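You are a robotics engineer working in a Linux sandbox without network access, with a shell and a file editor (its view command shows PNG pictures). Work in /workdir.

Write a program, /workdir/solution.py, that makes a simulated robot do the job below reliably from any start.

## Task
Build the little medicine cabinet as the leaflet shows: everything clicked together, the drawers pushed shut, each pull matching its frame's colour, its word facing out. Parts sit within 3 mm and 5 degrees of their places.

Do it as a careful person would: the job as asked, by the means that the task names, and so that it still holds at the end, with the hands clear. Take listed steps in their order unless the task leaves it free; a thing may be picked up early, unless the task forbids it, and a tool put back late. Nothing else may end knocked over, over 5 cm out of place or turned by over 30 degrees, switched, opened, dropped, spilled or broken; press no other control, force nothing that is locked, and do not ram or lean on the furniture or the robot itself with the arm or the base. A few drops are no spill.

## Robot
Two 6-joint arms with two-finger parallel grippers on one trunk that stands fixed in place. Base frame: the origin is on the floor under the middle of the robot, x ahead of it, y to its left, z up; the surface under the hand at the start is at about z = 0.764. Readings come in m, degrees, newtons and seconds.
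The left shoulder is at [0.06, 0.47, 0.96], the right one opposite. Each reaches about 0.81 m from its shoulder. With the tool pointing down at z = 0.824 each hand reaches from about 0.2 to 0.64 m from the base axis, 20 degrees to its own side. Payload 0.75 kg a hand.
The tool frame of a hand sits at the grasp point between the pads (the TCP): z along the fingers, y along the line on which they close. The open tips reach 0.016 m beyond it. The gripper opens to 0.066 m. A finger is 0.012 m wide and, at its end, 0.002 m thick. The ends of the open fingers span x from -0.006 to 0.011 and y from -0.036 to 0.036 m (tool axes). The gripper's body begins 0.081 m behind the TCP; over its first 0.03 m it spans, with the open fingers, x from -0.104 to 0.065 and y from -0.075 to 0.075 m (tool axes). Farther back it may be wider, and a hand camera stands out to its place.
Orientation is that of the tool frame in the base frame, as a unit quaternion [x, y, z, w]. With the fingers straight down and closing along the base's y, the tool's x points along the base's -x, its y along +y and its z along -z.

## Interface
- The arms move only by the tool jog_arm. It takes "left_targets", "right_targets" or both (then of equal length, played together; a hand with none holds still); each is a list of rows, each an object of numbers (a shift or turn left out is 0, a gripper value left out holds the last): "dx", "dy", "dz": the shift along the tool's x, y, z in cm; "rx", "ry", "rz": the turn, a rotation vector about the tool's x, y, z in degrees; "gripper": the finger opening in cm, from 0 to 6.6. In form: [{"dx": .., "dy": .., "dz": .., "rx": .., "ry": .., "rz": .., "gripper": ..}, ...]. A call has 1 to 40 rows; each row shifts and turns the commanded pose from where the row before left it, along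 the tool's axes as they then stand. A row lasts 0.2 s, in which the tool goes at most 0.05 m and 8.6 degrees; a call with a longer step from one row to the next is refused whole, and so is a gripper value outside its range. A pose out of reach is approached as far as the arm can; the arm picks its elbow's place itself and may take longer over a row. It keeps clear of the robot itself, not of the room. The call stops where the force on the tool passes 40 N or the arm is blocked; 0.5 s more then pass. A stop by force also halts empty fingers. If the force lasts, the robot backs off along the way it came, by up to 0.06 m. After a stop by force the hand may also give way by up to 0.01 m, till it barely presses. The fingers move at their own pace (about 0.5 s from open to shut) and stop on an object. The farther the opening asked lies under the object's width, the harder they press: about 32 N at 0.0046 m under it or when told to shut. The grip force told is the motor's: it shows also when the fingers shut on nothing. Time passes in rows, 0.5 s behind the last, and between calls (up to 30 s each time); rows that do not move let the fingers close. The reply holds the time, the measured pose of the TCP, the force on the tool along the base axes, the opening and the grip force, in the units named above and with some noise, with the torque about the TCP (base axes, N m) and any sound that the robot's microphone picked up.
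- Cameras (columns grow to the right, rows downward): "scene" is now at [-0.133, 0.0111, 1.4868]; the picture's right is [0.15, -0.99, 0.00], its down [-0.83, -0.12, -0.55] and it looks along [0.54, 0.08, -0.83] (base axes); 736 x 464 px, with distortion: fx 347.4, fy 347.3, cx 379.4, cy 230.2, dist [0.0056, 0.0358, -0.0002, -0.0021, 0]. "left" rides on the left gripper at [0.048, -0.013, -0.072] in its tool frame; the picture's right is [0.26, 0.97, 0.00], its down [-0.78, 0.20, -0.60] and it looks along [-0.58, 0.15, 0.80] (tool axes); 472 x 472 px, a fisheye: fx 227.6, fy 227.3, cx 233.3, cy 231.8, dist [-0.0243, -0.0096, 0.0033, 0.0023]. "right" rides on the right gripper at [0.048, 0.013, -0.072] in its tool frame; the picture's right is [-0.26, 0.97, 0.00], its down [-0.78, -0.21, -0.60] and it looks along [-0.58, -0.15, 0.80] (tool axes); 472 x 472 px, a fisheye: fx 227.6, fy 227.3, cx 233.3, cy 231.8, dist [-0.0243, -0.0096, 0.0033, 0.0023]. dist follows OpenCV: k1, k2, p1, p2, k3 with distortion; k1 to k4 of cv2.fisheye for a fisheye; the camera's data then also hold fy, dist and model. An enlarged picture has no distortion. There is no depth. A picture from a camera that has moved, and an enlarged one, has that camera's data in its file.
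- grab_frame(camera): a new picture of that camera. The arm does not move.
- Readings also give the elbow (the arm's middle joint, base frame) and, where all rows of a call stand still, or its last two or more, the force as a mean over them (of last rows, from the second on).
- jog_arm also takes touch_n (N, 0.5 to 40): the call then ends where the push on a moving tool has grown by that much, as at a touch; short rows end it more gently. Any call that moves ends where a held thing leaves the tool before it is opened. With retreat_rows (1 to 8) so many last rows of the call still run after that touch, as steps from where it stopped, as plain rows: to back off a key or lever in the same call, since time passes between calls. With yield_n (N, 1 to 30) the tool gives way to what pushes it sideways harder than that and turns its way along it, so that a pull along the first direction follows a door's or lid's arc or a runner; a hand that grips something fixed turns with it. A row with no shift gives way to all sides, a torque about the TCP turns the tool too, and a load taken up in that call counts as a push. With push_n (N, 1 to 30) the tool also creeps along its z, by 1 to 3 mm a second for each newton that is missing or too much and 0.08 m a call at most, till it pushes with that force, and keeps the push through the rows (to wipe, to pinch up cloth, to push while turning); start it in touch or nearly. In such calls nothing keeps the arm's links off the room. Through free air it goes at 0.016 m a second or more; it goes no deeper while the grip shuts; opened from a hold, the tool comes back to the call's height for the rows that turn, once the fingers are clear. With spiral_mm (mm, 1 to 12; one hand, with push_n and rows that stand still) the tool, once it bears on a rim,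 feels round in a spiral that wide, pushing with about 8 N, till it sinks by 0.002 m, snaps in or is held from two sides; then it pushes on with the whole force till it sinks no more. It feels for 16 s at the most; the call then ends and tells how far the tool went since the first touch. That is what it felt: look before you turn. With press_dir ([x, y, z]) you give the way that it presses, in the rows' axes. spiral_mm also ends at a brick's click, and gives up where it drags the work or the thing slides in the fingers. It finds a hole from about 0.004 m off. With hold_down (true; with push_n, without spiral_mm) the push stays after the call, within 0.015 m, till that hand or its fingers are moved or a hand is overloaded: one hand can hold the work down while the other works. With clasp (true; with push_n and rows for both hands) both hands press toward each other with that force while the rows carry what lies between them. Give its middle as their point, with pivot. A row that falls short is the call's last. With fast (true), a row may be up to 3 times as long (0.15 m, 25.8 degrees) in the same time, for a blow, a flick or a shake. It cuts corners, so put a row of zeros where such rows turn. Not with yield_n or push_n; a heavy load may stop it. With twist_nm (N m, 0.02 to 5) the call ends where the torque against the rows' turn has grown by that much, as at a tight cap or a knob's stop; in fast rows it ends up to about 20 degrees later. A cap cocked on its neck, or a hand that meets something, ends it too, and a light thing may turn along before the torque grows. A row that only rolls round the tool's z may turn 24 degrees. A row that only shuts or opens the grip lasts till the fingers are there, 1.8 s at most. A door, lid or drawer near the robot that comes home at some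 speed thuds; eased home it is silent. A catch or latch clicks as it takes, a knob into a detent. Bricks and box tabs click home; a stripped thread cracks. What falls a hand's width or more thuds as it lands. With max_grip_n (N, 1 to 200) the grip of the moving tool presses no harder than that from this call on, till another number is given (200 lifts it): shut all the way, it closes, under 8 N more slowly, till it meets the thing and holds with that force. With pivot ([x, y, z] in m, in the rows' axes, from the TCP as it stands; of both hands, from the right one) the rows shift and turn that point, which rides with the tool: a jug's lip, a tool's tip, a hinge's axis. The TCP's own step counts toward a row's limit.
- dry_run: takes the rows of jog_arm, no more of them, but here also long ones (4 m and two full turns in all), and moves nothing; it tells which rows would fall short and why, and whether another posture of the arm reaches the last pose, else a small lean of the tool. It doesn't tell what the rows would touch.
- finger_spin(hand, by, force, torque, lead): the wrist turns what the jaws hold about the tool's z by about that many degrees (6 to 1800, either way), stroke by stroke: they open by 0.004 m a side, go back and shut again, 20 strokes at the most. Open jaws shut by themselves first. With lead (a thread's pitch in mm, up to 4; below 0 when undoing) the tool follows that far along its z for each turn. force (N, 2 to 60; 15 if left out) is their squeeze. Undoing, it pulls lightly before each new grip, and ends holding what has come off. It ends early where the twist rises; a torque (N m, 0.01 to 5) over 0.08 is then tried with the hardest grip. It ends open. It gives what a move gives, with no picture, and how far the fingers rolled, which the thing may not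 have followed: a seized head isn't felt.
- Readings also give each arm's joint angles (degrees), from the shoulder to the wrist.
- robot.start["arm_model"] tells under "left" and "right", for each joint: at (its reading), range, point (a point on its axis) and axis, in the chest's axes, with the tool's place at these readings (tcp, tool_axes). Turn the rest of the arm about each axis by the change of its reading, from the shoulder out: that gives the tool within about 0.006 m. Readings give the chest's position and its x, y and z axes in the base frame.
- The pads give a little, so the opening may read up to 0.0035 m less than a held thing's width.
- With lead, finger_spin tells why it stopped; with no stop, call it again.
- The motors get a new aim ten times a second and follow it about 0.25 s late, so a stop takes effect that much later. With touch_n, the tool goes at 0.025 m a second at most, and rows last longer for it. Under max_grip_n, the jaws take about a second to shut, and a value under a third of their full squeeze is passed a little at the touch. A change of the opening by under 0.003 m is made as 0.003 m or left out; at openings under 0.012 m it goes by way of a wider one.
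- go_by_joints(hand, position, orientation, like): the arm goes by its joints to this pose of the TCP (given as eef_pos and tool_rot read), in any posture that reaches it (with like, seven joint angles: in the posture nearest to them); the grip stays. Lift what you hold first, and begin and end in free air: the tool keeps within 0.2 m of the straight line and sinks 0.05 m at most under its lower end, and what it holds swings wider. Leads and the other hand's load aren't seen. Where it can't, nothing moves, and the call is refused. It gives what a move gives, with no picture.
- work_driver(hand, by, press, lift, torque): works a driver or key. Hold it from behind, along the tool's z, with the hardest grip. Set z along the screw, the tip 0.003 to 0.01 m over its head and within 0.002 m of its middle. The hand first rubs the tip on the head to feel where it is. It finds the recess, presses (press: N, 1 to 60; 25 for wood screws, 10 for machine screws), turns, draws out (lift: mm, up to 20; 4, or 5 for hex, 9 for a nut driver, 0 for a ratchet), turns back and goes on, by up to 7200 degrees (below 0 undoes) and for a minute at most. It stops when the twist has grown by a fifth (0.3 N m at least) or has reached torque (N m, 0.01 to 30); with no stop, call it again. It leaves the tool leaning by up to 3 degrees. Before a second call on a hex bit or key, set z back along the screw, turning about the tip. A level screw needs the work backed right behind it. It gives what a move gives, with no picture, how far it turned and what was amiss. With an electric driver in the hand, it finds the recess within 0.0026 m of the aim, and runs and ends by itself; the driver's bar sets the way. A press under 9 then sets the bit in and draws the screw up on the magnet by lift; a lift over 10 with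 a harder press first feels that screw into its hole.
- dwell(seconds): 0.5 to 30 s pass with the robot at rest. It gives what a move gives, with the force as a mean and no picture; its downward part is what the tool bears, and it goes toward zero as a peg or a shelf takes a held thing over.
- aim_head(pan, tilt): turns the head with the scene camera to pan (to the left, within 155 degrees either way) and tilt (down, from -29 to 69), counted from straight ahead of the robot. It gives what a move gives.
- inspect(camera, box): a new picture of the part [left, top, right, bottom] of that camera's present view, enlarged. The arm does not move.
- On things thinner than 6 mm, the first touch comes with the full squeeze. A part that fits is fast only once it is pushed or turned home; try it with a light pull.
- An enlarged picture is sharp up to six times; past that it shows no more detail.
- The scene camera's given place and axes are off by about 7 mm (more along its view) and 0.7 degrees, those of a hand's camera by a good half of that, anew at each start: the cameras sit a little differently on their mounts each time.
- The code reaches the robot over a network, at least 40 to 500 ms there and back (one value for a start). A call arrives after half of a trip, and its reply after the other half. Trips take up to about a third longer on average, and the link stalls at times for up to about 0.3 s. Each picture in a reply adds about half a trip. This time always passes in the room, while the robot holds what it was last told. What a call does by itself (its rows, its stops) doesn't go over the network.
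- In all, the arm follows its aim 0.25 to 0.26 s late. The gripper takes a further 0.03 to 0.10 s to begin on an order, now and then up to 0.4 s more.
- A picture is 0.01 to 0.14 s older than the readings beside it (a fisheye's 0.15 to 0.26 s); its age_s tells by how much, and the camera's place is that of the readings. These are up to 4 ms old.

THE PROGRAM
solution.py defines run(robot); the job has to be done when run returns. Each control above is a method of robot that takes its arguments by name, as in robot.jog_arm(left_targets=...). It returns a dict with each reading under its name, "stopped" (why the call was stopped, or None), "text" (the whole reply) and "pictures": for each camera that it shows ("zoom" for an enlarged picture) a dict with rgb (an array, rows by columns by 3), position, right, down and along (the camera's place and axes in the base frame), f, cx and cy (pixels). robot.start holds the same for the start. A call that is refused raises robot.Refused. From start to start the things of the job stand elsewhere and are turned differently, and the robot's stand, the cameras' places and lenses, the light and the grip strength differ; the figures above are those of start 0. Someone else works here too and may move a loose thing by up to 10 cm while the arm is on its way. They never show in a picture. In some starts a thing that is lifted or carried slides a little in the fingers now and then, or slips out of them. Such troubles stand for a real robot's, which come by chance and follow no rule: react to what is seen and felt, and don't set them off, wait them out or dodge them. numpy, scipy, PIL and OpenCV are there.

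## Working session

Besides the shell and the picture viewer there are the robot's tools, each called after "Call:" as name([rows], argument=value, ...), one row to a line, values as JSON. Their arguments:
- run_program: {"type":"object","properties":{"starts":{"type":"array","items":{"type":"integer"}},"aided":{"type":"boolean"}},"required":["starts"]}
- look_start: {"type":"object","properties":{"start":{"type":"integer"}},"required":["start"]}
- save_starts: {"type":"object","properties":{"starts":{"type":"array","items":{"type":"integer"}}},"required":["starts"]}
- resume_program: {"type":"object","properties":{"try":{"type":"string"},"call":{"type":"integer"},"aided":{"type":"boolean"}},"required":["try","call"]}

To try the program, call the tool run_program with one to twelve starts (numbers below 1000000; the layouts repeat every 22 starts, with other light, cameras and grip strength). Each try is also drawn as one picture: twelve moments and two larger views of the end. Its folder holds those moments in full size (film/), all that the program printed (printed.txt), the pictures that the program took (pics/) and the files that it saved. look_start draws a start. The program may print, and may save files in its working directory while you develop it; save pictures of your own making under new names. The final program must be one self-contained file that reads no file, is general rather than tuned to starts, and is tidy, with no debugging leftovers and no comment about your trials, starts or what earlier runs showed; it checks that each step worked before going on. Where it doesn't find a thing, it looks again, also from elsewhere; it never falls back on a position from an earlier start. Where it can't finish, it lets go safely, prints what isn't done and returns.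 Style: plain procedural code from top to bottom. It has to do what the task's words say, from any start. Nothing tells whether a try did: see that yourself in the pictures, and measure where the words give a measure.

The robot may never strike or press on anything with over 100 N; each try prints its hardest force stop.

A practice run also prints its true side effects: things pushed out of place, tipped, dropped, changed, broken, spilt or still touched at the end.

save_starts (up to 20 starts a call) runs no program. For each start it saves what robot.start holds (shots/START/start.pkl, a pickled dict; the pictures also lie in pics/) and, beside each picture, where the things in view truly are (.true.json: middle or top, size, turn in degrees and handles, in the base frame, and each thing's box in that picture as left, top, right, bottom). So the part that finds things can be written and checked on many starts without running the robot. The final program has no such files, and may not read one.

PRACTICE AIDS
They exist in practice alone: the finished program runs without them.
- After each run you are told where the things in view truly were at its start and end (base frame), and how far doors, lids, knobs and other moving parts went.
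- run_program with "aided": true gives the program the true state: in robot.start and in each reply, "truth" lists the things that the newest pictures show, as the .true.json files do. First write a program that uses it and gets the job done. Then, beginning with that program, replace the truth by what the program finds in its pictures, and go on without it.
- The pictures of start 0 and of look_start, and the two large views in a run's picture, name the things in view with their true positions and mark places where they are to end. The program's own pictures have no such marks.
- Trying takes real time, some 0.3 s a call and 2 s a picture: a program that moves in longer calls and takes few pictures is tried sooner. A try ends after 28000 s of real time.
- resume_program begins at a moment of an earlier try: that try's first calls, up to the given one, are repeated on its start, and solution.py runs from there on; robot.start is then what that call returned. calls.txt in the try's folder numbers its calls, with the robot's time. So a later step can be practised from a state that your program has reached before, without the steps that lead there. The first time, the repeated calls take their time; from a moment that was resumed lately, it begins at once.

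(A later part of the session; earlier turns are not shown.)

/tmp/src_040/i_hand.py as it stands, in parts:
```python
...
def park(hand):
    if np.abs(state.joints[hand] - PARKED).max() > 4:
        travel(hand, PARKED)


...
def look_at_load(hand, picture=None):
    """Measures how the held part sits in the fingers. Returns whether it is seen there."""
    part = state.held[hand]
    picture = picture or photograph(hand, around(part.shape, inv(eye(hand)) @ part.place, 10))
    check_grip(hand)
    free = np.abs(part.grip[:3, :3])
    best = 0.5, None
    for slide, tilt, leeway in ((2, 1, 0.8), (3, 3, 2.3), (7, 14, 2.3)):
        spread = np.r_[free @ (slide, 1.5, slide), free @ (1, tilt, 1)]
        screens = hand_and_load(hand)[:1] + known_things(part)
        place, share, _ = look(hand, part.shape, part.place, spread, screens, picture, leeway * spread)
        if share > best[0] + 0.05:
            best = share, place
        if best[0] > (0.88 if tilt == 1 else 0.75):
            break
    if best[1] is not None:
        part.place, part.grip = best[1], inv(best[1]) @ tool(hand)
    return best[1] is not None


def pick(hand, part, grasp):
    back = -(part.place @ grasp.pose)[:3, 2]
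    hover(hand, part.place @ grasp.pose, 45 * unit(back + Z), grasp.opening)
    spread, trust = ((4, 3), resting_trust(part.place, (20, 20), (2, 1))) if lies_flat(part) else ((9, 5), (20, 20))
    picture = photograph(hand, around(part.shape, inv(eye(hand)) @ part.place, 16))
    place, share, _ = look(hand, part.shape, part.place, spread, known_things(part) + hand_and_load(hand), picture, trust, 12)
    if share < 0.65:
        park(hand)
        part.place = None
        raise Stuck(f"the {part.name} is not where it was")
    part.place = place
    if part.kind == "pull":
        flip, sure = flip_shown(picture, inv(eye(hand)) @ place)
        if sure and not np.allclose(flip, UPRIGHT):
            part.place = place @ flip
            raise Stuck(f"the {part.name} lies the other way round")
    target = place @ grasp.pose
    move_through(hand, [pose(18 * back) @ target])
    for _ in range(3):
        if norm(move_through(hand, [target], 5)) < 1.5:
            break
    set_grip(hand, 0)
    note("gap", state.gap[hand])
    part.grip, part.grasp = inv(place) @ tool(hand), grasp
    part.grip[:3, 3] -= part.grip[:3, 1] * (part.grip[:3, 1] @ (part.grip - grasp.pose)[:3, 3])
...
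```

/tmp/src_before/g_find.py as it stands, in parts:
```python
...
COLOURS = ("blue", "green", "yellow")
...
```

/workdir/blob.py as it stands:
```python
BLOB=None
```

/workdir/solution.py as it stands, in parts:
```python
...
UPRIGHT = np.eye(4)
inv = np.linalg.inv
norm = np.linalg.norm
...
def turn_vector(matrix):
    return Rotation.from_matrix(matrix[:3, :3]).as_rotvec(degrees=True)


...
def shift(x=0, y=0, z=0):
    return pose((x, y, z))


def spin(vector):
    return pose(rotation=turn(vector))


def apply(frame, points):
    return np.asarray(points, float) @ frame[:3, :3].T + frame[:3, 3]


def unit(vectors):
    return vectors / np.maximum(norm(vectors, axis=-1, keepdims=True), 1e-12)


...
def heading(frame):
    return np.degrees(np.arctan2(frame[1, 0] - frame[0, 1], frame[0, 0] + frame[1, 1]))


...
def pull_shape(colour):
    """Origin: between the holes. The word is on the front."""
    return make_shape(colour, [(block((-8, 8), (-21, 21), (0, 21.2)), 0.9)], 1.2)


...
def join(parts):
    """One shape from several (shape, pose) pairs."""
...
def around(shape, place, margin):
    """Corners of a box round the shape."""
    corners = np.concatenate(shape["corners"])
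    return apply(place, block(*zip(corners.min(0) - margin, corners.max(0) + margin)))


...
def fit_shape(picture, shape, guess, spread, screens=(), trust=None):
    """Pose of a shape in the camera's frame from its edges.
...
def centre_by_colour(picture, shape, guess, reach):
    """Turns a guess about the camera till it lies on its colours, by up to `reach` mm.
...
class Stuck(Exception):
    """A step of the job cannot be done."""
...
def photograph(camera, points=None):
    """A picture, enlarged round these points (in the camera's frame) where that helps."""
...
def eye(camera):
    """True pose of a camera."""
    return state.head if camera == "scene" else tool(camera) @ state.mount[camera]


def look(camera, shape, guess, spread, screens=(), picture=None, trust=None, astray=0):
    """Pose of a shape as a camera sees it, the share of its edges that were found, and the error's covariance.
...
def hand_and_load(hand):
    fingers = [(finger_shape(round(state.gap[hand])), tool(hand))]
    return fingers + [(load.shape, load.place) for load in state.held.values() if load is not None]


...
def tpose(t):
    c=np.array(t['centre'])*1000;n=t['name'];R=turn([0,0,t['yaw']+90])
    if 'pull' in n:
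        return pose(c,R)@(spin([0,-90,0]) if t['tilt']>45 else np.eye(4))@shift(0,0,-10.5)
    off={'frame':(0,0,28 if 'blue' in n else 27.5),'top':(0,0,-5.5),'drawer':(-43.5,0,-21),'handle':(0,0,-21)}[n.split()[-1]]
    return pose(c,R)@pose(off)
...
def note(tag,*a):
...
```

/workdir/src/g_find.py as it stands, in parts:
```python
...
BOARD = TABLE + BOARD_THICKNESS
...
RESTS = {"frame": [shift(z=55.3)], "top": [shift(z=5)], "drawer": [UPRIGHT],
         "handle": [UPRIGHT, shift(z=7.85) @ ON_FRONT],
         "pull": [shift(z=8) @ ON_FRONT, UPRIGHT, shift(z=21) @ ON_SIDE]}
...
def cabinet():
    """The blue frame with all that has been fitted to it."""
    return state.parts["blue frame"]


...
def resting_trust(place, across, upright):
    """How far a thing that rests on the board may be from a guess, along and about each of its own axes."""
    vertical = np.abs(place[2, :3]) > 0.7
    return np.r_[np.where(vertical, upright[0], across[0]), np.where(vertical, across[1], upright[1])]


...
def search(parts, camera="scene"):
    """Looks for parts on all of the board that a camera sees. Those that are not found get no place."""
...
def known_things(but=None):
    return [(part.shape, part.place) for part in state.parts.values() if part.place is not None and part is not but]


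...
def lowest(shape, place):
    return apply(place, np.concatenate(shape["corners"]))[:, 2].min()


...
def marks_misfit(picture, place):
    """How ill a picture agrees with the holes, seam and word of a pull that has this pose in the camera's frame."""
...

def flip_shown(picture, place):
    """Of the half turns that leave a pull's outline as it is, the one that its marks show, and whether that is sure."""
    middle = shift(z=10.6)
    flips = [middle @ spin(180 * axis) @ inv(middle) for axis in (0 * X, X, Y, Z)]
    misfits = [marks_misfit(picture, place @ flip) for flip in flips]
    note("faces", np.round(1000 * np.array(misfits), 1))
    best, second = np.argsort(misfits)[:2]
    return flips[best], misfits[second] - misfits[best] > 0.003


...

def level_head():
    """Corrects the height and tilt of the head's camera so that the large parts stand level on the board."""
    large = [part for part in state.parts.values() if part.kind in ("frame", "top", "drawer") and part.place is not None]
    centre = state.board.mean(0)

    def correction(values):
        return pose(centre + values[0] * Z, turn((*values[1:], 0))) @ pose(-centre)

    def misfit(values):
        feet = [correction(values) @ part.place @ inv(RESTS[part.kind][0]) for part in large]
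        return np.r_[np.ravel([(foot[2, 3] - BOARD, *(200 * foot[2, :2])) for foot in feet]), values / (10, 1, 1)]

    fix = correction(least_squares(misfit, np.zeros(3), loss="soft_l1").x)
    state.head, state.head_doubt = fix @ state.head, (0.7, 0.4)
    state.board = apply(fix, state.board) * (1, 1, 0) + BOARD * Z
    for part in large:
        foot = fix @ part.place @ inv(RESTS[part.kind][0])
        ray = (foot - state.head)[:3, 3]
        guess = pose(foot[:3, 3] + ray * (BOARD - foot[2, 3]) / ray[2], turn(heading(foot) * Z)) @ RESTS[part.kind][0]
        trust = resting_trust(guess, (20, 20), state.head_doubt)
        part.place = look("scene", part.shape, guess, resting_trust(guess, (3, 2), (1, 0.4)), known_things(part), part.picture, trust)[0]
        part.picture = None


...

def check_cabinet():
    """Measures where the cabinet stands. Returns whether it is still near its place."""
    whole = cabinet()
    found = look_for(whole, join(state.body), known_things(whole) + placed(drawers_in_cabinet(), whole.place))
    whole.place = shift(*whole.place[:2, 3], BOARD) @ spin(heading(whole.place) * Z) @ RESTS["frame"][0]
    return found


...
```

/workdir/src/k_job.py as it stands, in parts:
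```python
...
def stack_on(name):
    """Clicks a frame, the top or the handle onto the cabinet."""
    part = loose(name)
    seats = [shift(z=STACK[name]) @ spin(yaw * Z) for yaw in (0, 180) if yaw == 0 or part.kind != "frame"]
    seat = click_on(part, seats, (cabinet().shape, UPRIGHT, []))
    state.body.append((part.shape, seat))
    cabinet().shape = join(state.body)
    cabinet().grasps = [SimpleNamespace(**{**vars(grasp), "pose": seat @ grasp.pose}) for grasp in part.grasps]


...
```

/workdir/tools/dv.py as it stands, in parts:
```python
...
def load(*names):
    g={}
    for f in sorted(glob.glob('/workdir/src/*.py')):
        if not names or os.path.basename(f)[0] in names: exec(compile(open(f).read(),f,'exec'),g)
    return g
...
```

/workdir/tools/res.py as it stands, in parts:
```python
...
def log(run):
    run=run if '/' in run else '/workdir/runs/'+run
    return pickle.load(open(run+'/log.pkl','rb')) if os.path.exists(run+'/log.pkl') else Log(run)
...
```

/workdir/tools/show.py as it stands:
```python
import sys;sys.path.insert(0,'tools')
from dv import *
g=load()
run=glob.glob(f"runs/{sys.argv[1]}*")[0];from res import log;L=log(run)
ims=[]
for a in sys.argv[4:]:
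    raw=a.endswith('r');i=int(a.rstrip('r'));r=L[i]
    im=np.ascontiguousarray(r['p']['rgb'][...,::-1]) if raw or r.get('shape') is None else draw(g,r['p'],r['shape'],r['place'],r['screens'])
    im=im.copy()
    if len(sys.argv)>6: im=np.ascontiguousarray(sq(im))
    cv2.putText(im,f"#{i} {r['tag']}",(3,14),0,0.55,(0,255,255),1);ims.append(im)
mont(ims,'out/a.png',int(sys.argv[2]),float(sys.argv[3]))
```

View /workdir/out/a.png

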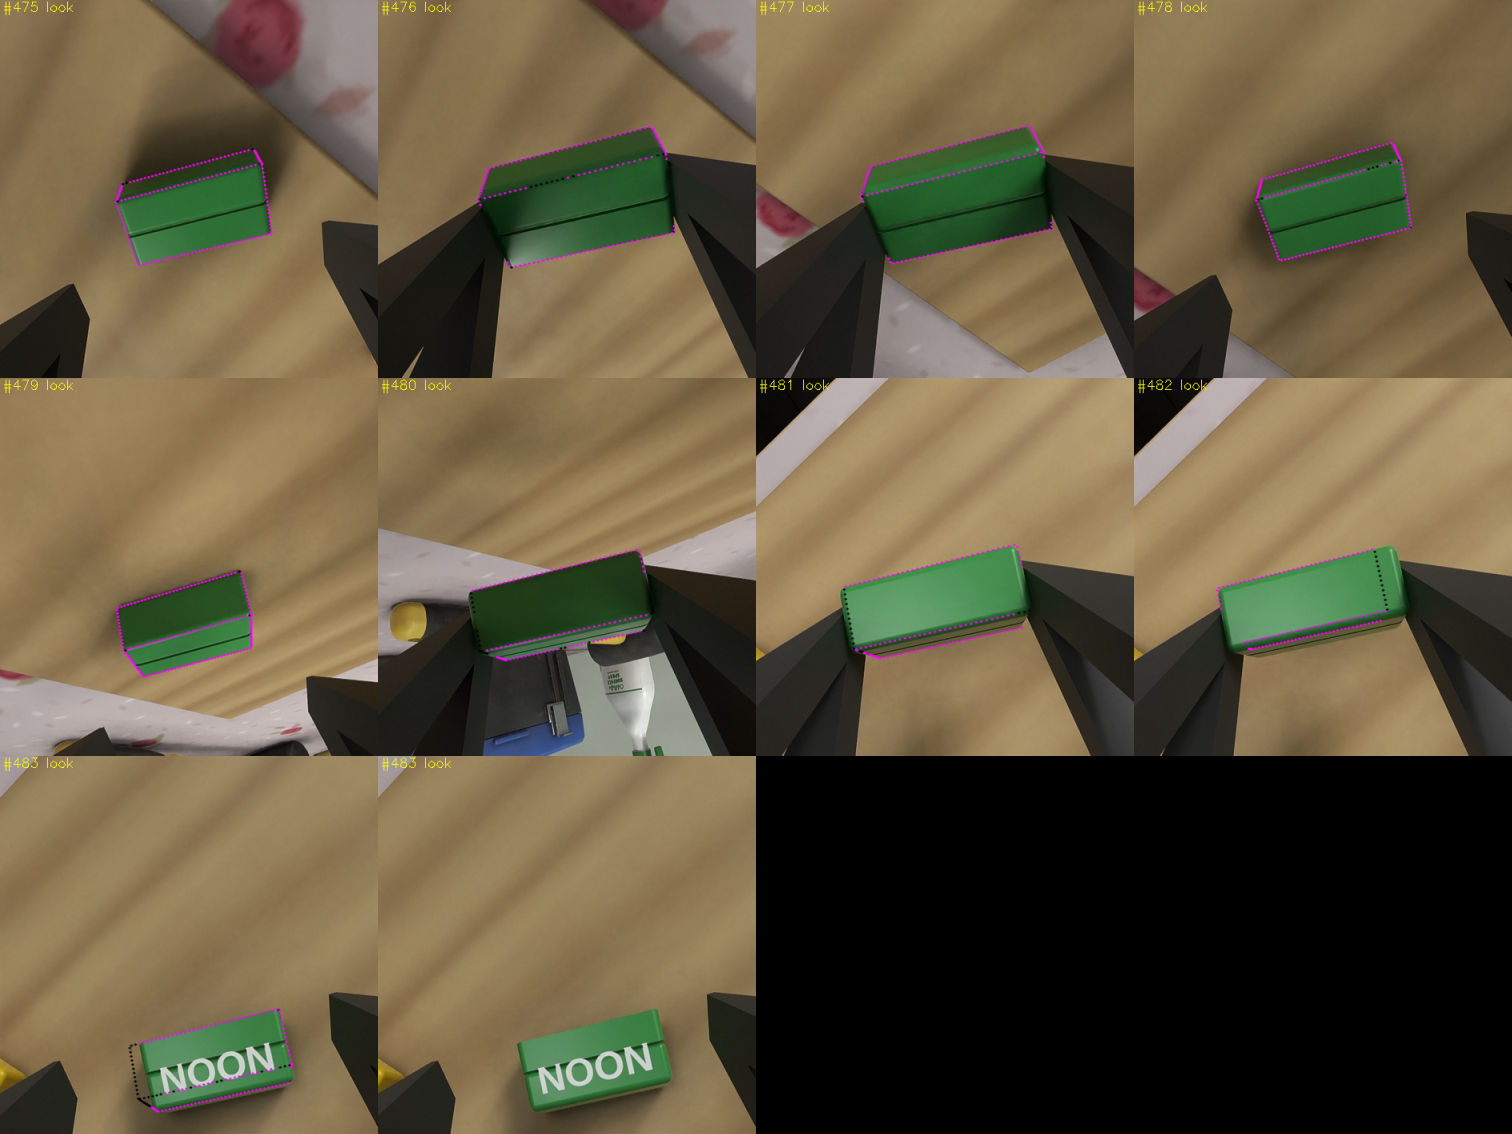

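```bash
cd /workdir && sed -n 1,13p src/g_find.py; cat > tools/quarter.py <<'E'
import sys,glob,re;sys.path.insert(0,'/workdir');sys.path.insert(0,'/workdir/tools')
import numpy as np
import solution as S
from solution import *
from res import log
S.VERB=False;S.note=lambda *a:None
sh={c:pull_shape(c) for c in COLOURS}
for run in sorted(glob.glob('/workdir/runs/043_start*')):
    L=log(run);lines=open(run+'/log.txt').read().split('\n');out=[]
    for k,l in enumerate(lines):
        if '. faces' in l:
            m=re.search(r'~(\w+) (\w+) #(\d+)',lines[k-1])
            if not m: continue
            r=L[int(m[3])];shape=sh[m[2]];E=r['eye'];W=E@r['place'];p=r['p']
            mid=shift(z=10.6);T=W@mid@spin(90*Y)@inv(mid)
            T=shift(z=lowest(shape,W)-lowest(shape,T))@T
            res=[]
            for G in (W,T):
                starts=[inv(E)@G];starts.append(centre_by_colour(p,shape,starts[0],18)[0])
                fits=[fit_shape(p,shape,s,(4,3),r['screens'],resting_trust(G,(20,20),(2,1)) if m[1]!='scene' else (10,3)) for s in starts]
                pl,share,_=max(fits,key=lambda f:f[1])
                mis=min(marks_misfit(p,pl@mid@spin(180*a)@inv(mid)) for a in (0*X,X,Y,Z))
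                res+=[share,mis*1000]
            out.append('%s%s %.2f/%d %.2f/%d%s'%(m[1][0],m[3],res[0],res[1],res[2],res[3],' <<<' if res[2]>res[0]-0.05 else ''))
    print(run[-2:],' | '.join(out))
E
python3 tools/quarter.py
```

```text
# ---------------------------------------------------------------- finding the parts

TABLE, BOARD_THICKNESS = 764.0, 9.0
BOARD = TABLE + BOARD_THICKNESS
WORK_AREA = block((200, 640), (-330, 660), (BOARD, BOARD + 50))
ON_FRONT, ON_BACK, ON_SIDE = spin((0, -90, 0)), spin((0, 90, 0)), spin((90, 0, 0))
RESTS = {"frame": [shift(z=55.3)], "top": [shift(z=5)], "drawer": [UPRIGHT],
         "handle": [UPRIGHT, shift(z=7.85) @ ON_FRONT],
         "pull": [shift(z=8) @ ON_FRONT, UPRIGHT, shift(z=21) @ ON_SIDE]}
SET_DOWN = {**RESTS, "pull": RESTS["pull"][:2] + [shift(z=8) @ ON_BACK]}


62 s64 0.97/3 0.46/11 | s65 0.95/4 0.78/14 | s66 0.95/3 0.57/20 | r305 1.02/19 0.55/49 | r310 0.97/7 0.59/16 | l316 0.92/4 0.63/41 | r464 0.94/7 0.75/17 | s478 0.95/5 0.80/16 | r479 0.96/14 0.57/23 | l484 0.98/39 0.74/53 | r634 0.98/13 0.71/20 | l641 0.97/8 0.85/9 | l647 0.96/42 0.79/46
63 s65 0.97/26 0.80/40 | s66 0.94/21 0.78/40 | s67 0.92/0 0.60/5 | r298 1.08/9 0.54/18 | r304 0.96/10 0.87/13 | l309 0.91/1 0.61/7 | r441 1.13/9 0.88/59 | l446 0.97/42 0.81/57 | r593 0.97/8 0.73/15 | l600 0.97/35 0.82/45
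66 s65 0.98/2 0.61/11 | s66 0.94/29 0.59/46 | s67 0.92/1 0.59/4 | l297 1.00/10 0.64/14 | l304 0.95/24 0.47/15 | l311 0.93/2 0.41/80 | l453 0.96/26 0.67/40 | r458 0.96/15 0.51/20 | l463 0.97/42 0.81/62 | r621 0.97/6 0.77/12 | l626 0.92/9 0.60/13 | l633 0.97/39 0.80/53
67 s65 1.06/12 0.48/37 | s66 0.91/3 0.51/23 | s67 0.95/20 0.77/32 | r307 1.13/12 0.54/37 | l313 1.02/10 0.89/12 | l318 0.83/18 0.47/74 | r470 0.97/10 0.62/16 | l475 0.96/38 0.73/50 | r620 1.03/5 0.80/48 | l624 0.95/41 0.83/42
68 s65 0.94/4 0.60/14 | s66 0.95/31 0.65/50 | s67 0.93/5 0.80/19 | r306 1.03/15 0.56/44 | r311 0.97/28 0.63/47 | l316 0.90/1 0.62/9 | r469 0.93/11 0.46/21 | l474 0.92/10 0.61/16 | l480 0.98/41 0.72/83 | r629 0.96/4 0.71/14 | r636 0.75/28 0.54/18 | l640 0.95/40 0.82/41
69 s65 0.98/2 0.56/19 | s66 0.94/3 0.52/19 | s67 0.94/12 0.65/31 | r306 1.05/5 0.60/12 | l311 0.95/7 0.60/31 | r459 0.96/4 0.59/15 | r465 0.96/3 0.64/13 | l470 0.96/41 0.72/53 | r623 0.96/11 0.75/27 | l628 0.96/37 0.82/45
70 s65 0.84/17 0.48/47 | s66 0.95/30 0.77/46 | s67 0.95/7 0.79/22 | r298 1.08/10 0.72/10 | r303 1.13/5 0.79/41 | l308 0.96/2 0.63/12 | r455 0.92/9 0.66/9 | r459 1.05/7 0.69/46 | l464 0.97/41 0.73/54 | r610 0.97/7 0.76/14 | l614 0.97/9 0.59/20 | l621 0.92/39 0.83/46
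71 s65 0.98/1 0.60/5 | s66 0.97/1 0.59/9 | s67 0.95/15 0.57/35 | r294 0.98/23 0.70/28 | l299 0.93/3 0.66/31 | r456 0.95/10 0.59/29 | l463 0.96/40 0.82/54 | r620 0.96/9 0.58/19 | l627 0.95/7 0.84/10 | l632 0.96/40 0.81/47
72 s65 0.96/19 0.53/39 | s66 0.93/7 0.51/32 | s67 0.92/6 0.53/21 | r328 1.11/5 0.70/16 | l333 1.07/8 0.49/18 | l339 0.84/6 0.45/48 | r491 0.96/17 0.46/47 | l497 0.93/12 0.81/13 | l501 0.97/39 0.73/53 | r676 0.95/3 0.75/9 | l681 0.93/10 0.81/13 | l686 0.98/42 0.75/50
73 s65 0.98/6 0.65/21 | s66 0.96/2 0.47/17 | s67 0.92/5 0.79/19 | r294 1.03/8 0.68/15 | r300 0.97/6 0.59/11 | l305 0.98/6 0.52/74 | r451 0.94/13 0.51/29 | r456 0.97/7 0.63/21 | l461 0.96/38 0.73/55 | r609 0.96/7 0.75/14 | l613 0.96/5 0.67/14 | l619 0.96/38 0.78/42
74 s64 0.97/2 0.60/9 | s65 0.97/10 0.52/12 | s66 0.92/4 0.49/30 | s239 0.97/13 0.47/43 | r322 0.99/4 0.78/11 | r329 1.05/21 0.65/21 | l334 0.94/1 0.61/7 | r479 0.97/11 0.50/32 | r483 0.98/6 0.86/32 | l488 0.97/39 0.73/54 | l636 0.89/7 0.85/11 <<< | l644 0.91/36 0.79/46
75 s64 0.99/4 0.81/16 | s65 0.94/27 0.64/42 | s66 0.94/3 0.55/14 | r306 1.02/4 0.59/11 | l312 0.94/3 0.60/9 | r475 0.96/8 0.76/15 | r479 0.97/6 0.54/13 | l484 0.77/119 0.84/89 <<< | l649 0.67/98 0.98/46 <<< | l655 0.75/112 0.93/68 <<< | l661 0.67/99 0.97/47 <<< | l667 0.75/110 0.93/68 <<< | l673 0.67/98 0.97/47 <<< | l679 0.77/110 0.93/67 <<< | l685 0.68/99 0.98/48 <<<
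```

```bash
cd /workdir && awk '/step put a drawer into the blue/{c++} c>=1&&c<=4' runs/043_start67/log.txt | grep -v "~\|sight\|errors\|there" | cut -c1-250 | head -70
```

```text
  . step put a drawer into the blue frame
  . plan blue frame 1 3.5 0.21 2 [('left', [431, 199, 974], [-35, 22, 75, 3, 83, 54]), ('left', [449, 200, 974], [-34, 24, 71, 3, 84, 55])]
  . travel left 15 0.0 False
  . at [ 1.11 -0.62  0.15] [-0.02 -0.31  0.19]
  . at [ 0.04 -0.34  0.02] [ 0.07 -0.05  0.01]
  . gap 14.8
  ! call 247 stopped in row 6 (left hand): the held thing left the tool; the commanded pose is now the measured one
Starting the step again: the left arm was stopped: stopped in row 6 (left hand): the held thing left the tool; the commanded pose is now the measured one
!! TROUBLE the left arm was stopped: stopped in row 6 (left hand): the held thing left the tool; the commanded pose is now the measured one call 247
  . at [-1.29  1.25  6.68] [-0.69 -0.43 -0.09]
  . travel left 15 0.0 False
== refreshed call 252 t=0
  . step put a drawer into the blue frame
  . plan blue frame 1 3.5 0.35 2 [('left', [411, 210, 974], [-35, 17, 82, 3, 80, 51]), ('left', [449, 200, 974], [-34, 25, 70, 3, 85, 55])]
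  . travel left 14 0.0 False
  . at [ 1.37 -0.86  1.93] [-0.3  -0.31  0.03]
  . at [-0.93  0.47  1.73] [ 0.02 -0.12 -0.14]
  . at [ 1.5  -0.69 -0.56] [-0.15 -0.13  0.16]
  . at [ 0.48  0.1  -0.89] [0.01 0.04 0.17]
  . gap 14.8
  ! call 262 stopped in row 7 (left hand): the held thing left the tool; the commanded pose is now the measured one
Starting the step again: the left arm was stopped: stopped in row 7 (left hand): the held thing left the tool; the commanded pose is now the measured one
!! TROUBLE the left arm was stopped: stopped in row 7 (left hand): the held thing left the tool; the commanded pose is now the measured one call 262
  . at [-0.05  0.55  4.35] [-0.51 -0.3   0.04]
  . travel left 14 0.0 False
== refreshed call 268 t=0
  . step put a drawer into the blue frame
  . plan blue frame 1 3.5 0.61 2 [('left', [374, 241, 974], [-35, 8, 95, 3, 77, 52]), ('left', [449, 220, 974], [-32, 23, 73, 3, 84, 58])]
  . travel left 12 0.0 False
  . at [ 0.01 -0.93  1.06] [-0.31 -0.19  0.07]
  . at [ 1.14 -0.35  0.47] [-0.17 -0.16 -0.11]
  . gap 15.0
  . at [-0.53  0.55 -3.67] [0.51 0.42 0.29]
  . grip [-0.2  -0.16  0.73 -1.41  0.42 -0.1 ]
  . travel left 12 0.0 False
  . at [-0.7  -0.65  2.22] [-0.07 -0.11  0.32]
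  . travel left 14 0.0 False
== refreshed call 288 t=0
  . step put a drawer into the blue frame
  . plan first drawer 1 3.5 3.43 542 [('left', [311, 4, 806], [-67, 40, 80, 26, 54, 99]), ('left', [338, 174, 814], [-53, 19, 116, 31, 35, 104])]
  . plan second drawer 1 3.5 4.07 471 [('left', [303, 548, 807], [20, 2, 143, -5, 25, -151]), ('left', [329, 273, 815], [-38, 11, 128, 14, 33, 132])]
  . plan third drawer 1 3.5 3.66 470 [('left', [313, 309, 806], [-39, 6, 141, 42, 22, 101]), ('left', [338, 174, 814], [-53, 19, 116, 31, 35, 104])]
  . plan first drawer 1 3.5 3.43 542 [('left', [311, 4, 806], [-67, 40, 80, 26, 54, 99]), ('left', [338, 174, 814], [-53, 19, 116, 31, 35, 104])]
  . travel left 23 0.0 False
  . at [ 1.3  -0.26  1.07] [-0.2   0.19  0.2 ]
  . at [ 1.03 -0.44  0.67] [-0.11  0.24 -0.23]
  . gap 1.9
  . at [ 0.62  0.95 -3.83] [ 0.63 -0.1  -0.16]
  . grip [ 0.75  0.13 -0.22 -0.33  0.04 -0.12]
  . travel left 30 32.6 [25, 30, 30, 23, 25, 30, 30, 30, 30, 30, 30, 30, 30, 30, 30, 30, 30, 30, 30, 30, 30, 30, 30, 30, 22, 25, 10, 8, 6, 6]
  . watch right 3.33 [242  41 883] [ 68  24  99  15  15 -14]
  . travel right 25 0.0 False
  . relative [-123.65   -1.88    2.01    0.06   -0.77    0.14] ['right', 'scene', 'left']
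  . at [-0.17  0.59 -1.2 ] [-0.07 -0.17 -0.29]
  . relative [-116.12    0.2    -1.15   -0.24    0.1     0.14] ['right', 'scene', 'left']
     true blue drawer frame [0.459, 0.234, 0.801] -90.0 0
     true small drawer [0.328, 0.234, 0.805] -90.0 1
  . at [ 0.71  0.39 -0.06] [ 0.13  0.02 -0.02]
  . miss [ 0.67  0.55  0.07  0.11 -0.02  0.06]
  . at [ 0.45 -0.78  0.81] [-0.2  -0.18 -0.02]
  . relative [-101.84    0.07    0.87   -0.34    0.61    0.02] ['right', 'scene', 'left']
     true blue drawer frame [0.459, 0.234, 0.801] -90.0 0
     true small drawer [0.343, 0.233, 0.806] -90.0 1
  . at [0.44 0.06 0.38] [0.24 0.12 0.23]
  . relative [-79.61  -0.41   1.03  -0.01  -0.16  -0.34] ['right', 'scene', 'left']
     true blue drawer frame [0.459, 0.234, 0.801] -90.0 0
     true small drawer [0.365, 0.233, 0.807] -90.0 0
  . at [ 0.65 -0.46  0.33] [ 0.11  0.05 -0.03]
  . travel left 20 0.58 False
  . travel right 25 0.0 False
```

```bash
cd /workdir && awk '/step put a drawer into the blue/{c++} c>=1&&c<=3' runs/043_start67/log.txt | grep "~\|true\|call" | cut -c1-150 | head -50; python3 - <<'E'
import pickle,numpy as np
np.set_printoptions(precision=1,suppress=True,linewidth=170)
M=pickle.load(open('/workdir/runs/043_start67/moves.pkl','rb'))
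for m in M:
    if 243<=m['n']<=252 or 258<=m['n']<=266 or 274<=m['n']<=284: print(m['n'],m['h'],len(m['aims']),m['q'],m['F'],round(m['gap'],1),m['held'],m['x'][:100])
E
sed -n 112,139p src/h_plan.py; sed -n 76,84p src/b_shapes.py; grep -l "plan blue frame" runs/0[34]*/log.txt
```

```text
  ~left blue/green/red/white/yellow #218 0.84 [-1.9  5.1  1.7  0.3  0.2  0.1]
  ~left blue/green/red/white/yellow #219 0.85 [ 1.   2.2  0.3  0.7 -0.1 -0. ]
  ! call 247 stopped in row 6 (left hand): the held thing left the tool; the commanded pose is now the measured one
!! TROUBLE the left arm was stopped: stopped in row 6 (left hand): the held thing left the tool; the commanded pose is now the measured one call 247
  ~scene blue/green/red/white/yellow #220 0.83 [-20.3   6.7 -31.6  -0.7  -0.5   2.3]
== refreshed call 252 t=0
  ~left blue/green/red/white/yellow #221 0.85 [-10.4   9.5   7.2   0.1   0.9  -0.6]
  ~left blue/green/red/white/yellow #222 0.89 [ 8.2  4.6 -0.2  1.1 -0.9  0.1]
  ! call 262 stopped in row 7 (left hand): the held thing left the tool; the commanded pose is now the measured one
!! TROUBLE the left arm was stopped: stopped in row 7 (left hand): the held thing left the tool; the commanded pose is now the measured one call 262
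  ~scene white #223 0.73 [-1.9  3.5  0.2  0.  -0.   3.5]
  ~scene blue/green/red/white/yellow #224 0.77 [-43.7  28.6 -25.   -0.4   0.1  -0.1]
== refreshed call 268 t=0
  ~left blue/green/red/white/yellow #225 0.51 [-21.6 -10.   12.9  -0.8   1.7   0.4]
  ~left blue/green/red/white/yellow #226 0.86 [15.6  6.1  0.1  1.  -1.3 -0.1]
  ~left blue/green/red/white/yellow #227 0.92 [-3.  -1.6  1.2 -0.6  1.2  0. ]
  ~left white #228 0.49 [  9.6  -3.8 -10.3  -0.2  -0.9  -0.5]
  ~left blue/green/red/white/yellow #229 0.89 [-0.3 -0.4  0.2 -0.2  0.1 -0.1]
  ~left blue/green/red/white/yellow #230 0.82 [-0.5  1.   0.3  0.5  0.  -0. ]
  ~scene blue/green/red/white/yellow #231 0.90 [ 0.8 -0.9  1.  -0.5  0.1  0.1]
== refreshed call 288 t=0
244 left 8 [-35.7  22.3  71.9   3.7  87.   54.8] [ 0.6 -0.4 -0.5] 33.8 False 
245 left 9 [-35.8  22.6  74.9   3.9  84.   54.4] [ 1.3 -0.7 -0.5] 33.8 False 
246 left 2 [-35.8  22.6  74.9   4.   84.   54.4] [-1.7  1.3  0.4] 14.8 False 
247 left 8 [-35.8  22.2  67.7   4.   92.   54.4] [0.4 0.  1.6] 0.0 True stopped in row 6 (left hand): the held thing left the tool; the commanded pose is now the measured o
248 left 2 [-35.8  22.2  67.8   4.1  91.7  54.3] [ 1.5 -1.3  2. ] 34.0 False 
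249 left 13 [-35.8  22.2  57.5   4.2 101.1  54.4] [-3.5  2.  -3.7] 34.0 False 
250 left 19 [  0.6 -26.  112.6  -0.7  92.6   0.3] [-2.4 -1.  -1.7] 34.0 False 
258 left 9 [-35.7  18.2  81.3   4.6  81.5  51.8] [-4.3  2.9 -3.1] 34.0 False 
259 left 6 [-35.7  18.7  81.    4.7  81.2  52.1] [ 3.3 -2.4  1.2] 34.0 False 
260 left 6 [-35.7  18.6  81.2   4.7  81.3  52.1] [ 4.  -2.7  1.1] 34.0 False 
261 left 2 [-35.8  18.7  81.2   4.8  81.5  52.1] [-1.5  1.9  0.1] 14.8 False 
262 left 8 [-35.9  17.7  73.9   4.7  89.7  52.2] [-2.4  2.  -2. ] 0.0 True stopped in row 7 (left hand): the held thing left the tool; the commanded pose is now the measured o
263 left 2 [-35.8  17.7  74.    4.7  89.4  52.2] [ 4.1 -3.2  2.1] 34.0 False 
264 left 13 [-35.9  17.7  64.3   4.7  98.5  52.4] [ 2.8 -2.   1.1] 34.0 False 
265 left 19 [  0.7 -25.9 112.   -0.6  93.1   0.4] [-1.  -0.1  0.9] 34.0 False 
274 left 9 [-34.2   9.9  93.6   4.7  77.   53.4] [ 4.2 -2.4  0.6] 34.0 False 
275 left 2 [-34.2   9.9  93.6   4.7  77.   53.4] [ 3.8 -2.3 -0.7] 15.0 False 
276 left 8 [-34.2   8.9  86.9   4.8  85.3  53.9] [ 1.7 -0.7 -6.6] 15.0 True 
278 left 16 [-32.4  22.4  68.6   4.3  89.8  57.4] [ 1.7 -1.1 -4.4] 15.0 True 
281 left 9 [-32.4  22.2  75.2   4.4  82.5  57.2] [ 1.6  0.4 -3.8] 15.0 True 
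282 left 6 [-32.5  22.3  75.3   4.4  82.6  57.2] [-3.5  1.7  1.8] 15.0 True 
283 left 2 [-32.5  22.6  75.2   4.5  82.6  57.1] [-5.9  3.3 -1.7] 33.8 False 
284 left 13 [-32.7  21.8  67.3   4.4  91.3  57.4] [-2.9  1.9 -3.1] 33.8 False 
def grasp_at(point, approach, closing, depth):
    """The tool's pose with a point between its pads, `depth` behind the fingertips."""
    return pose(point, np.c_[np.cross(closing, approach), closing, approach]) @ shift(-3.5, 0, depth - 16)


def grasps_of(kind, shape):
    """The ways to hold a part: the tool's pose on it, the width held, the opening to come with, and a cost."""
    slight, wide = range(-30, 31, 15), range(-50, 51, 10)
    if kind == "frame":
        holds = [((0, y, -8), Y, -Z, slight, 14, 4, 24, 0) for y in (-54, 54)] + [((56, 0, -8), X, -Z, slight, 14, 4, 24, 0.3)]
    elif kind == "top":
        holds = [((k, 53.85 * side, 11), Y, -Z, slight, 4.5, 4.3, 22, abs(k) / 50) for side in (-1, 1) for k in (-28, 0, 28)]
        holds += [((55.85 * side, k, 11), X, -Z, slight, 4.5, 4.3, 22, abs(k) / 50) for side in (-1, 1) for k in (-28, 0, 28)]
    elif kind == "drawer":
        holds = [((x, y, 29), Y, -Z, wide, 10, 2.8, 20, 0) for x in (14, 22, 32, 45) for y in (-49.6, 49.6)]
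        holds += [((x, 0, z), X, -Z, slight, 10, 3, 20, 0.3) for x, z in ((108.8, 25), (-1.6, 33))]
    elif kind == "handle":
        holds = [((0, 0, 35.6), X, -Z, wide, 8, 15, 34, 0)]
    else:
        holds = [((0, 0, 10.6), Y, -Z, np.add.outer(range(0, 360, 90), (0, 20, 35, 42, 48, 55, 70)).ravel(), 3, 42, 56, 0),
                 ((0, 0, 10.6), X, -Z, range(0, 360, 30), 4, 16, 28, 0.5),
                 ((0, 0, 10.6), Z, X, range(0, 360, 30), 4, 21, 33, 0.5)]
    grasps = [SimpleNamespace(pose=grasp_at(point, turn(angle * axis) @ approach, side * axis, depth),
                              width=width, opening=opening, cost=cost)
              for point, axis, approach, angles, depth, width, opening, cost in holds for angle in angles for side in (-1, 1)]
    return [grasp for grasp in grasps if room_for(hand_shape(grasp.opening), grasp.pose, [(shape, UPRIGHT)]) > 1.2]


    return make_shape("white", pieces, 4)


def handle_shape():
    """Origin: between the feet."""
    pieces = [(block((-7.75, 7.75), (-37.55, 37.55), (28.5, 41.35)), 3)]
    pieces += [(post(side * 28, [(7.86, 0), (7.86, 30.5)]), 0) for side in (-1, 1)]
    return make_shape("red", pieces, 2)

runs/030_start26/log.txt
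runs/036_start45/log.txt
runs/036_start51/log.txt
runs/038_start49/log.txt
runs/040_start57/log.txt
runs/043_start67/log.txt
runs/043_start72/log.txt
```

```bash
cd /workdir && python3 tools/show.py 043_start67 4 0.8 219 220 221 222 224 225 226 227; for r in 030_start26 036_start45 036_start51 038_start49 040_start57 043_start72; do echo $r; grep -A12 "plan blue frame" runs/$r/log.txt | grep "plan blue\|gap\|grip\|TROUBLE" | cut -c1-170; done; sed -n 240,252p runs/043_start67/calls.txt | cut -c1-250; sed -n 85,136p src/e_move.py
```

```text
030_start26
  . plan blue frame 1 3.5 0.15 2 [('left', [435, 170, 872], [-36, 31, 80, 0, 68, -38]), ('left', [450, 169, 872], [-35, 34, 75, 0, 70, -37])]
  . gap 3.0
  . grip [-0.78 -0.    0.15  0.13  0.09  0.11]
036_start45
  . plan blue frame 1 3.5 0.28 4 [('left', [427, 151, 822], [-39, 38, 78, 3, 63, -39]), ('left', [463, 150, 822], [-37, 43, 68, 3, 68, -37])]
  . gap 3.1
  . grip [-1.08  0.12  0.5  -0.22  0.48 -0.11]
036_start51
  . plan blue frame 1 3.5 0.23 2 [('left', [433, 291, 922], [-26, 18, 91, 0, 71, -26]), ('left', [465, 287, 922], [-24, 24, 82, 0, 74, -24])]
  . gap 3.0
  . grip [-0.91 -0.29 -0.84 -0.18 -0.33  0.07]
038_start49
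  . plan blue frame 1 3.5 0.42 2 [('left', [503, 217, 974], [-27, 28, 65, -1, 86, 47]), ('left', [511, 262, 974], [-22, 25, 69, -1, 84, 68])]
  . gap 14.9
  . grip [ 0.98 -0.01  0.7  -0.51 -0.09  0.07]
040_start57
  . plan blue frame 1 3.5 0.24 2 [('left', [431, 218, 974], [-36, 18, 80, 4, 79, 54]), ('left', [452, 214, 974], [-35, 22, 74, 4, 81, 56])]
  . gap 14.7
  . grip [-0.04 -0.1   0.07 -0.33 -0.3   0.04]
043_start72
  . plan blue frame 1 3.5 0.24 4 [('left', [429, 174, 822], [-37, 35, 84, -1, 60, -36]), ('left', [461, 172, 822], [-35, 39, 75, -1, 64, -34])]
  . gap 3.2
240 553.0 s jog_arm
241 554.2 s jog_arm
242 554.7 s grab_frame
243 555.7 s inspect
244 558.7 s jog_arm
245 561.4 s jog_arm
246 562.9 s jog_arm
247 565.3 s jog_arm
248 566.7 s jog_arm
249 570.1 s jog_arm
250 574.8 s jog_arm
251 575.2 s inspect
252 576.1 s inspect
def send(hand, aims, opening=None):
    """Moves the motors' aim through a list of joint angles."""
    rows, passed = [], [state.aim[hand]]
    for q in aims:
        size = gap_between(tool_at(hand, passed[-1]), tool_at(hand, q))
        for part in np.linspace(passed[-1], q, int(max(norm(size[:3]) / 42, norm(size[3:]) / 7.5)) + 2)[1:]:
            step = gap_between(tool_at(hand, passed[-1]), tool_at(hand, part)) * (0.1, 0.1, 0.1, 1, 1, 1)
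            rows.append(dict(zip(("dx", "dy", "dz", "rx", "ry", "rz"), map(float, step))))
            passed.append(part)
    if opening is not None:
        rows[0]["gripper"] = opening / 10
    for first in range(0, len(rows), 40):
        reply = take_readings(state.robot.jog_arm(**{hand + "_targets": rows[first:first + 40]}))
        state.aim[hand] = passed[min(first + 40, len(rows))]
        note("move", hand, rows[first:first + 40], passed[first:first + 41])
        if reply["stopped"]:
            state.aim[hand] = state.joints[hand]
            raise Stuck(f"the {hand} arm was stopped: {reply['stopped']}")


def set_grip(hand, opening):
    send(hand, [state.aim[hand]], opening)


def follow(hand, path, opening=None, free=True):
    """Moves the joints through a list of angles, aiming each ahead by as much as its friction holds it back.

    In free air the aim is eased at the end, so that the arm does not creep on, and where the
    joints come to rest tells how far the motors' aim has drifted from the one reckoned here.
    """
    last, run, aims = state.joints[hand], np.zeros(6), []
    *path, before, goal = [last] + list(path)
    for q in (path + [before])[1:] + [before + share * (goal - before) for share in (0.55, 0.85, 1, 1)]:
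        step, lag = np.where(np.abs(q - last) > 0.08, q - last, 0), lag_at(hand, q)
        last, run = last + step, step + run * (step * run >= 0)
        aims.append(q - np.select([run < 0, run > 0], lag, lag.mean(0)))
    send(hand, np.clip(aims + [goal - lag.mean(0)] * free, LOW - 2, HIGH + 2), opening)
    if free:
        state.aim[hand] = state.aim[hand] + np.clip(0.35 * (state.joints[hand] - goal), -1, 1)


def move_through(hand, targets, step=12, free=True):
    """Moves the tool along straight lines, as far as the arm reaches. Returns what it misses the last pose by."""
    path = [state.joints[hand]]
    for target in targets:
        path += straight_path(hand, path[-1], np.clip(joints_to(hand, target), LOW, HIGH), step)
    follow(hand, path[1:], free=free)
    note("at", (tool(hand) - targets[-1])[:3, 3], gap_between(targets[-1], tool(hand))[3:])
    return (tool(hand) - targets[-1])[:3, 3]


def glide(hand, way, step=12, free=True):
```

View /workdir/out/a.png

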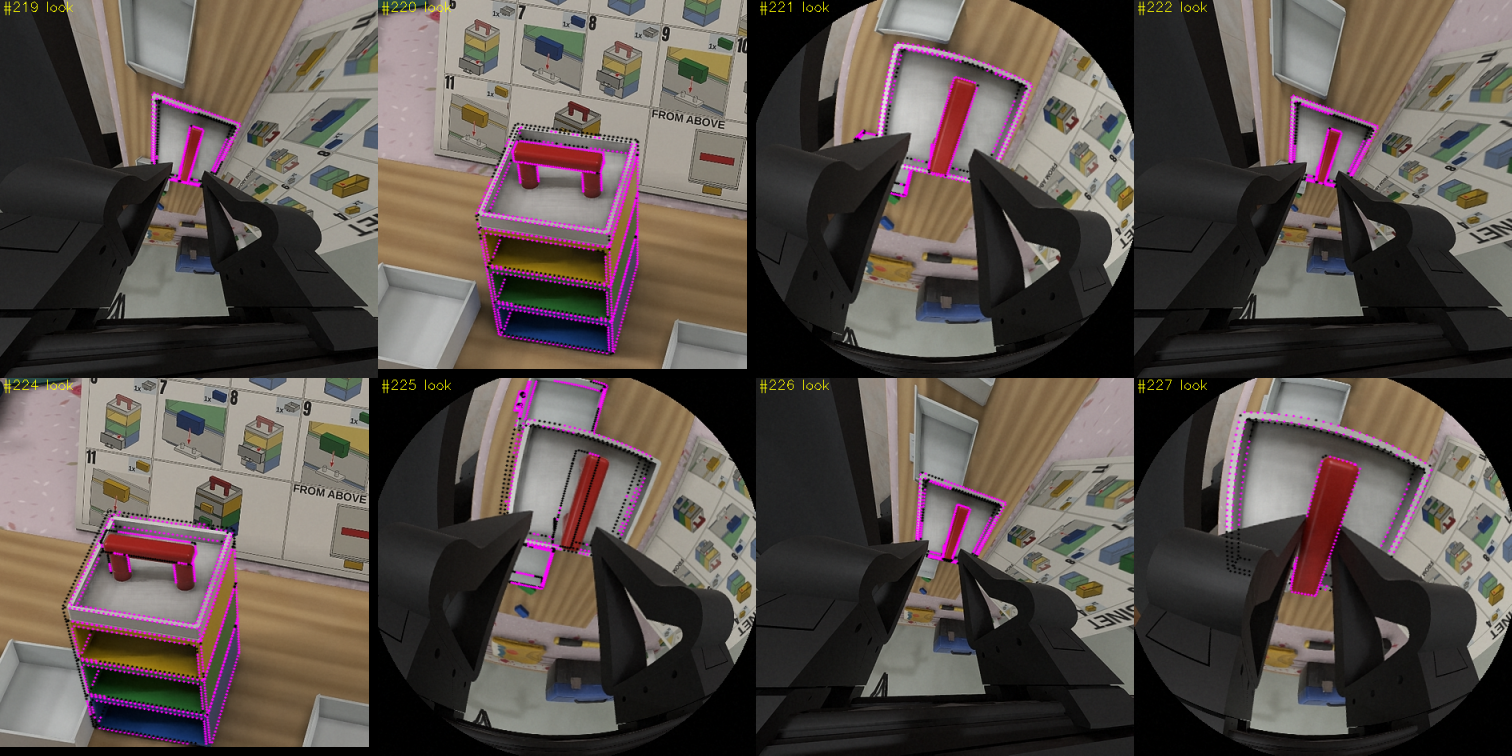

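```bash
cd /workdir && cat tools/ed.py && python3 - <<'E'
import re
def sub(f,a,b):
    s=open(f).read();assert s.count(a)==1,(f,a,s.count(a));open(f,'w').write(s.replace(a,b))
s=open('src/g_find.py').read()
i=s.index('def flip_shown');j=s.index('def level_head')
s=s[:i]+'''def pull_shown(camera, picture, part, screens=()):
    """The pose that a pull's outline and marks show, and whether that is sure. It may be reversed or have tipped over."""
    middle = shift(z=10.6)
    flips = [middle @ spin(180 * axis) @ inv(middle) for axis in (0 * X, X, Y, Z)]
    tipped = part.place @ middle @ spin(90 * Y) @ inv(middle)
    tipped = shift(z=lowest(part.shape, part.place) - lowest(part.shape, tipped)) @ tipped
    result = -np.inf, part.place, False
    for guess in (part.place, tipped):
        trust = resting_trust(guess, (15, 10), (3, 2))
        place, share, _ = look(camera, part.shape, guess, (3, 2), screens, picture, trust, 15)
        misfits = [marks_misfit(picture, inv(eye(camera)) @ place @ flip) for flip in flips]
        note("faces", np.round(1000 * np.array(misfits), 1))
        best, second = np.argsort(misfits)[:2]
        if share > 0.65 and share - 3 * misfits[best] > result[0] + 0.04:
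            result = share - 3 * misfits[best], guess @ flips[best], misfits[second] - misfits[best] > 0.003
    return result[1:]


def read_pull(camera, part):
    """Looks which way round a pull lies."""
    to_camera = inv(eye(camera))
    if unit(apply(to_camera @ part.place, part.middle))[2] > 0.75:
        part.place, sure = pull_shown(camera, photograph(camera, around(part.shape, to_camera @ part.place, 22)), part)
        part.unread = not sure


'''+s[j:]
open('src/g_find.py','w').write(s)
sub('src/g_find.py','''def check_cabinet():
    """Measures where the cabinet stands. Returns whether it is still near its place."""
    whole = cabinet()
''','''def standing(place):
    """A frame's pose, set straight down on the board."""
    return shift(*place[:2, 3], BOARD) @ spin(heading(place) * Z) @ RESTS["frame"][0]


def check_cabinet():
    """Measures where the cabinet stands. Returns whether it is still near its place."""
    whole = cabinet()
    whole.place = standing(whole.place)
''')
sub('src/g_find.py','''    whole.place = shift(*whole.place[:2, 3], BOARD) @ spin(heading(whole.place) * Z) @ RESTS["frame"][0]
''','''    whole.place = standing(whole.place)
''')
sub('src/i_hand.py','''    place, share, _ = look(hand, part.shape, part.place, spread, known_things(part) + hand_and_load(hand), picture, trust, 12)
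    if share < 0.65:
        park(hand)''','''    screens = known_things(part) + hand_and_load(hand)
    place, share, _ = look(hand, part.shape, part.place, spread, screens, picture, trust, 12)
    if share < 0.65:
        park(hand)''')
sub('src/i_hand.py','''        flip, sure = flip_shown(picture, inv(eye(hand)) @ place)
        if sure and not np.allclose(flip, UPRIGHT):
            part.place = place @ flip
            raise Stuck(f"the {part.name} lies the other way round")
''','''        shown, sure = pull_shown(hand, picture, part, screens)
        if abs(shown[:3, 0] @ place[:3, 0]) < 0.5 or (sure and not np.allclose(shown, place)):
            part.place, part.unread = shown, not sure
            raise Stuck(f"the {part.name} lies another way round")
''')
sub('src/i_hand.py','''        if share > best[0] + 0.05:
            best = share, place
''','''        if share > best[0] + 0.05 + 0.012 * max(norm((place - part.place)[:3, 3]) - 3, 0):
            best = share, place
''')
sub('src/k_job.py','''    cabinet().grasps = [SimpleNamespace(**{**vars(grasp), "pose": seat @ grasp.pose}) for grasp in part.grasps]
''','''    deeper = shift(z=5 * (part.kind == "handle"))
    cabinet().grasps = [SimpleNamespace(**{**vars(grasp), "pose": seat @ grasp.pose @ deeper}) for grasp in part.grasps]
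''')
E
grep -n flip_shown src/*.py; ./mk.sh blob.py e9.py; cat > tools/quarter.py <<'E'
import sys,glob,re;sys.path.insert(0,'/workdir');sys.path.insert(0,'/workdir/tools')
import numpy as np
import solution as S
from solution import *
from res import log
N=[];S.note=lambda t,*a:N.append(a[4] if t=='look' else a[0].min())
sh={c:pull_shape(c) for c in COLOURS}
for run in sorted(glob.glob(sys.argv[1])):
    L=log(run);lines=open(run+'/log.txt').read().split('\n');out=[];n=0;gaps=[]
    for k,l in enumerate(lines):
        if '. faces' in l:
            m=re.search(r'~(\w+) (\w+) #(\d+)',lines[k-1])
            if not m: continue
            r=L[int(m[3])];shape=sh[m[2]];E=r['eye'];W=E@r['place'];p=r['p']
            S.eye=lambda c:E;N.clear()
            P,sure=pull_shown(m[1],p,SimpleNamespace(place=W,shape=shape),[(s,E@q) for s,q in r['screens']] if 0 else ())
            T=[t for t in r['truth'] or [] if t['name']==m[2]+' drawer pull']
            ang=norm(turn_vector(inv(tpose(T[0]))@P)) if T else -1
            n+=1;gaps.append(N[0]-3*N[1]/1000-N[2]+3*N[3]/1000)
            if ang>15 or not sure or gaps[-1]<0.08: out.append('%s%s ang %d %s %s'%(m[1][0],m[3],ang,sure,np.round(N,2)))
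    print(run[-2:],n,np.round(min(gaps),2),' | '.join(out))
E
python3 tools/quarter.py '/workdir/runs/043_start*'
```

```text
def sub(p,*pairs):
    p='/workdir/'+p;s=open(p).read()
    for a,b in zip(pairs[::2],pairs[1::2]):
        assert s.count(a)==1,(p,a,s.count(a))
        s=s.replace(a,b)
    open(p,'w').write(s)
def func(p,name,new):
    import re
    p='/workdir/'+p;s=open(p).read()
    m=re.search(r'^(@cache\n)?def '+name+r'\(.*?(?=\n\n\n|\n*\Z)',s,re.S|re.M);assert m,name
    s=s[:m.start()]+new.strip('\n')+s[m.end():]
    open(p,'w').write(re.sub(r'\n{4,}','\n\n\n',s))
62 13 0.1 l316 ang 1 False [ 0.91  4.3   0.62 41.3 ]
63 10 0.09 l309 ang 2 False [0.91 1.4  0.6  8.  ]
66 12 0.09 l311 ang 0 False [1.03 2.2  0.7  8.4 ]
67 10 0.1 
68 12 0.05 l316 ang 2 False [0.9  1.9  0.61 9.8 ] | l474 ang 0 True [ 0.92 10.4   0.87 12.  ]
69 10 0.1 l311 ang 179 False [ 0.95  7.6   0.63 30.1 ]
70 12 0.12 l308 ang 1 False [ 0.97  2.1   0.63 12.6 ]
71 10 0.1 l299 ang 179 False [ 0.84  3.5   0.65 31.9 ]
72 12 0.15 l339 ang 3 False [ 0.86  6.3   0.65 40.3 ]
73 12 0.04 r300 ang 0 True [ 0.97  6.8   0.94 10.3 ] | l305 ang 179 False [ 0.94  8.6   0.52 82.  ]
74 12 0.04 r329 ang 1 True [ 1.05 21.9   0.96 19.6 ] | l334 ang 179 False [0.93 1.5  0.62 7.3 ] | l636 ang 1 True [ 0.9   8.2   0.86 10.6 ]
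75 15 -0.46 l312 ang 1 False [0.92 3.4  0.64 9.3 ] | l484 ang 168 True [  0.77 119.3    0.84  89.8 ] | l649 ang 179 True [ 0.67 98.1   0.98 47.  ] | l655 ang 178 True [  0.77 114.2    0.93  64.4 ] | l661 ang 179 True [ 0.7  99.3   0.98 47.9 ] | l667 ang 178 True [  0.78 112.8    0.94  63.5 ] | l673 ang 178 True [ 0.68 98.5   0.97 47.8 ] | l679 ang 178 True [  0.76 107.8    0.94  63.  ] | l685 ang 178 True [ 0.7  99.9   0.97 48.1 ]
```

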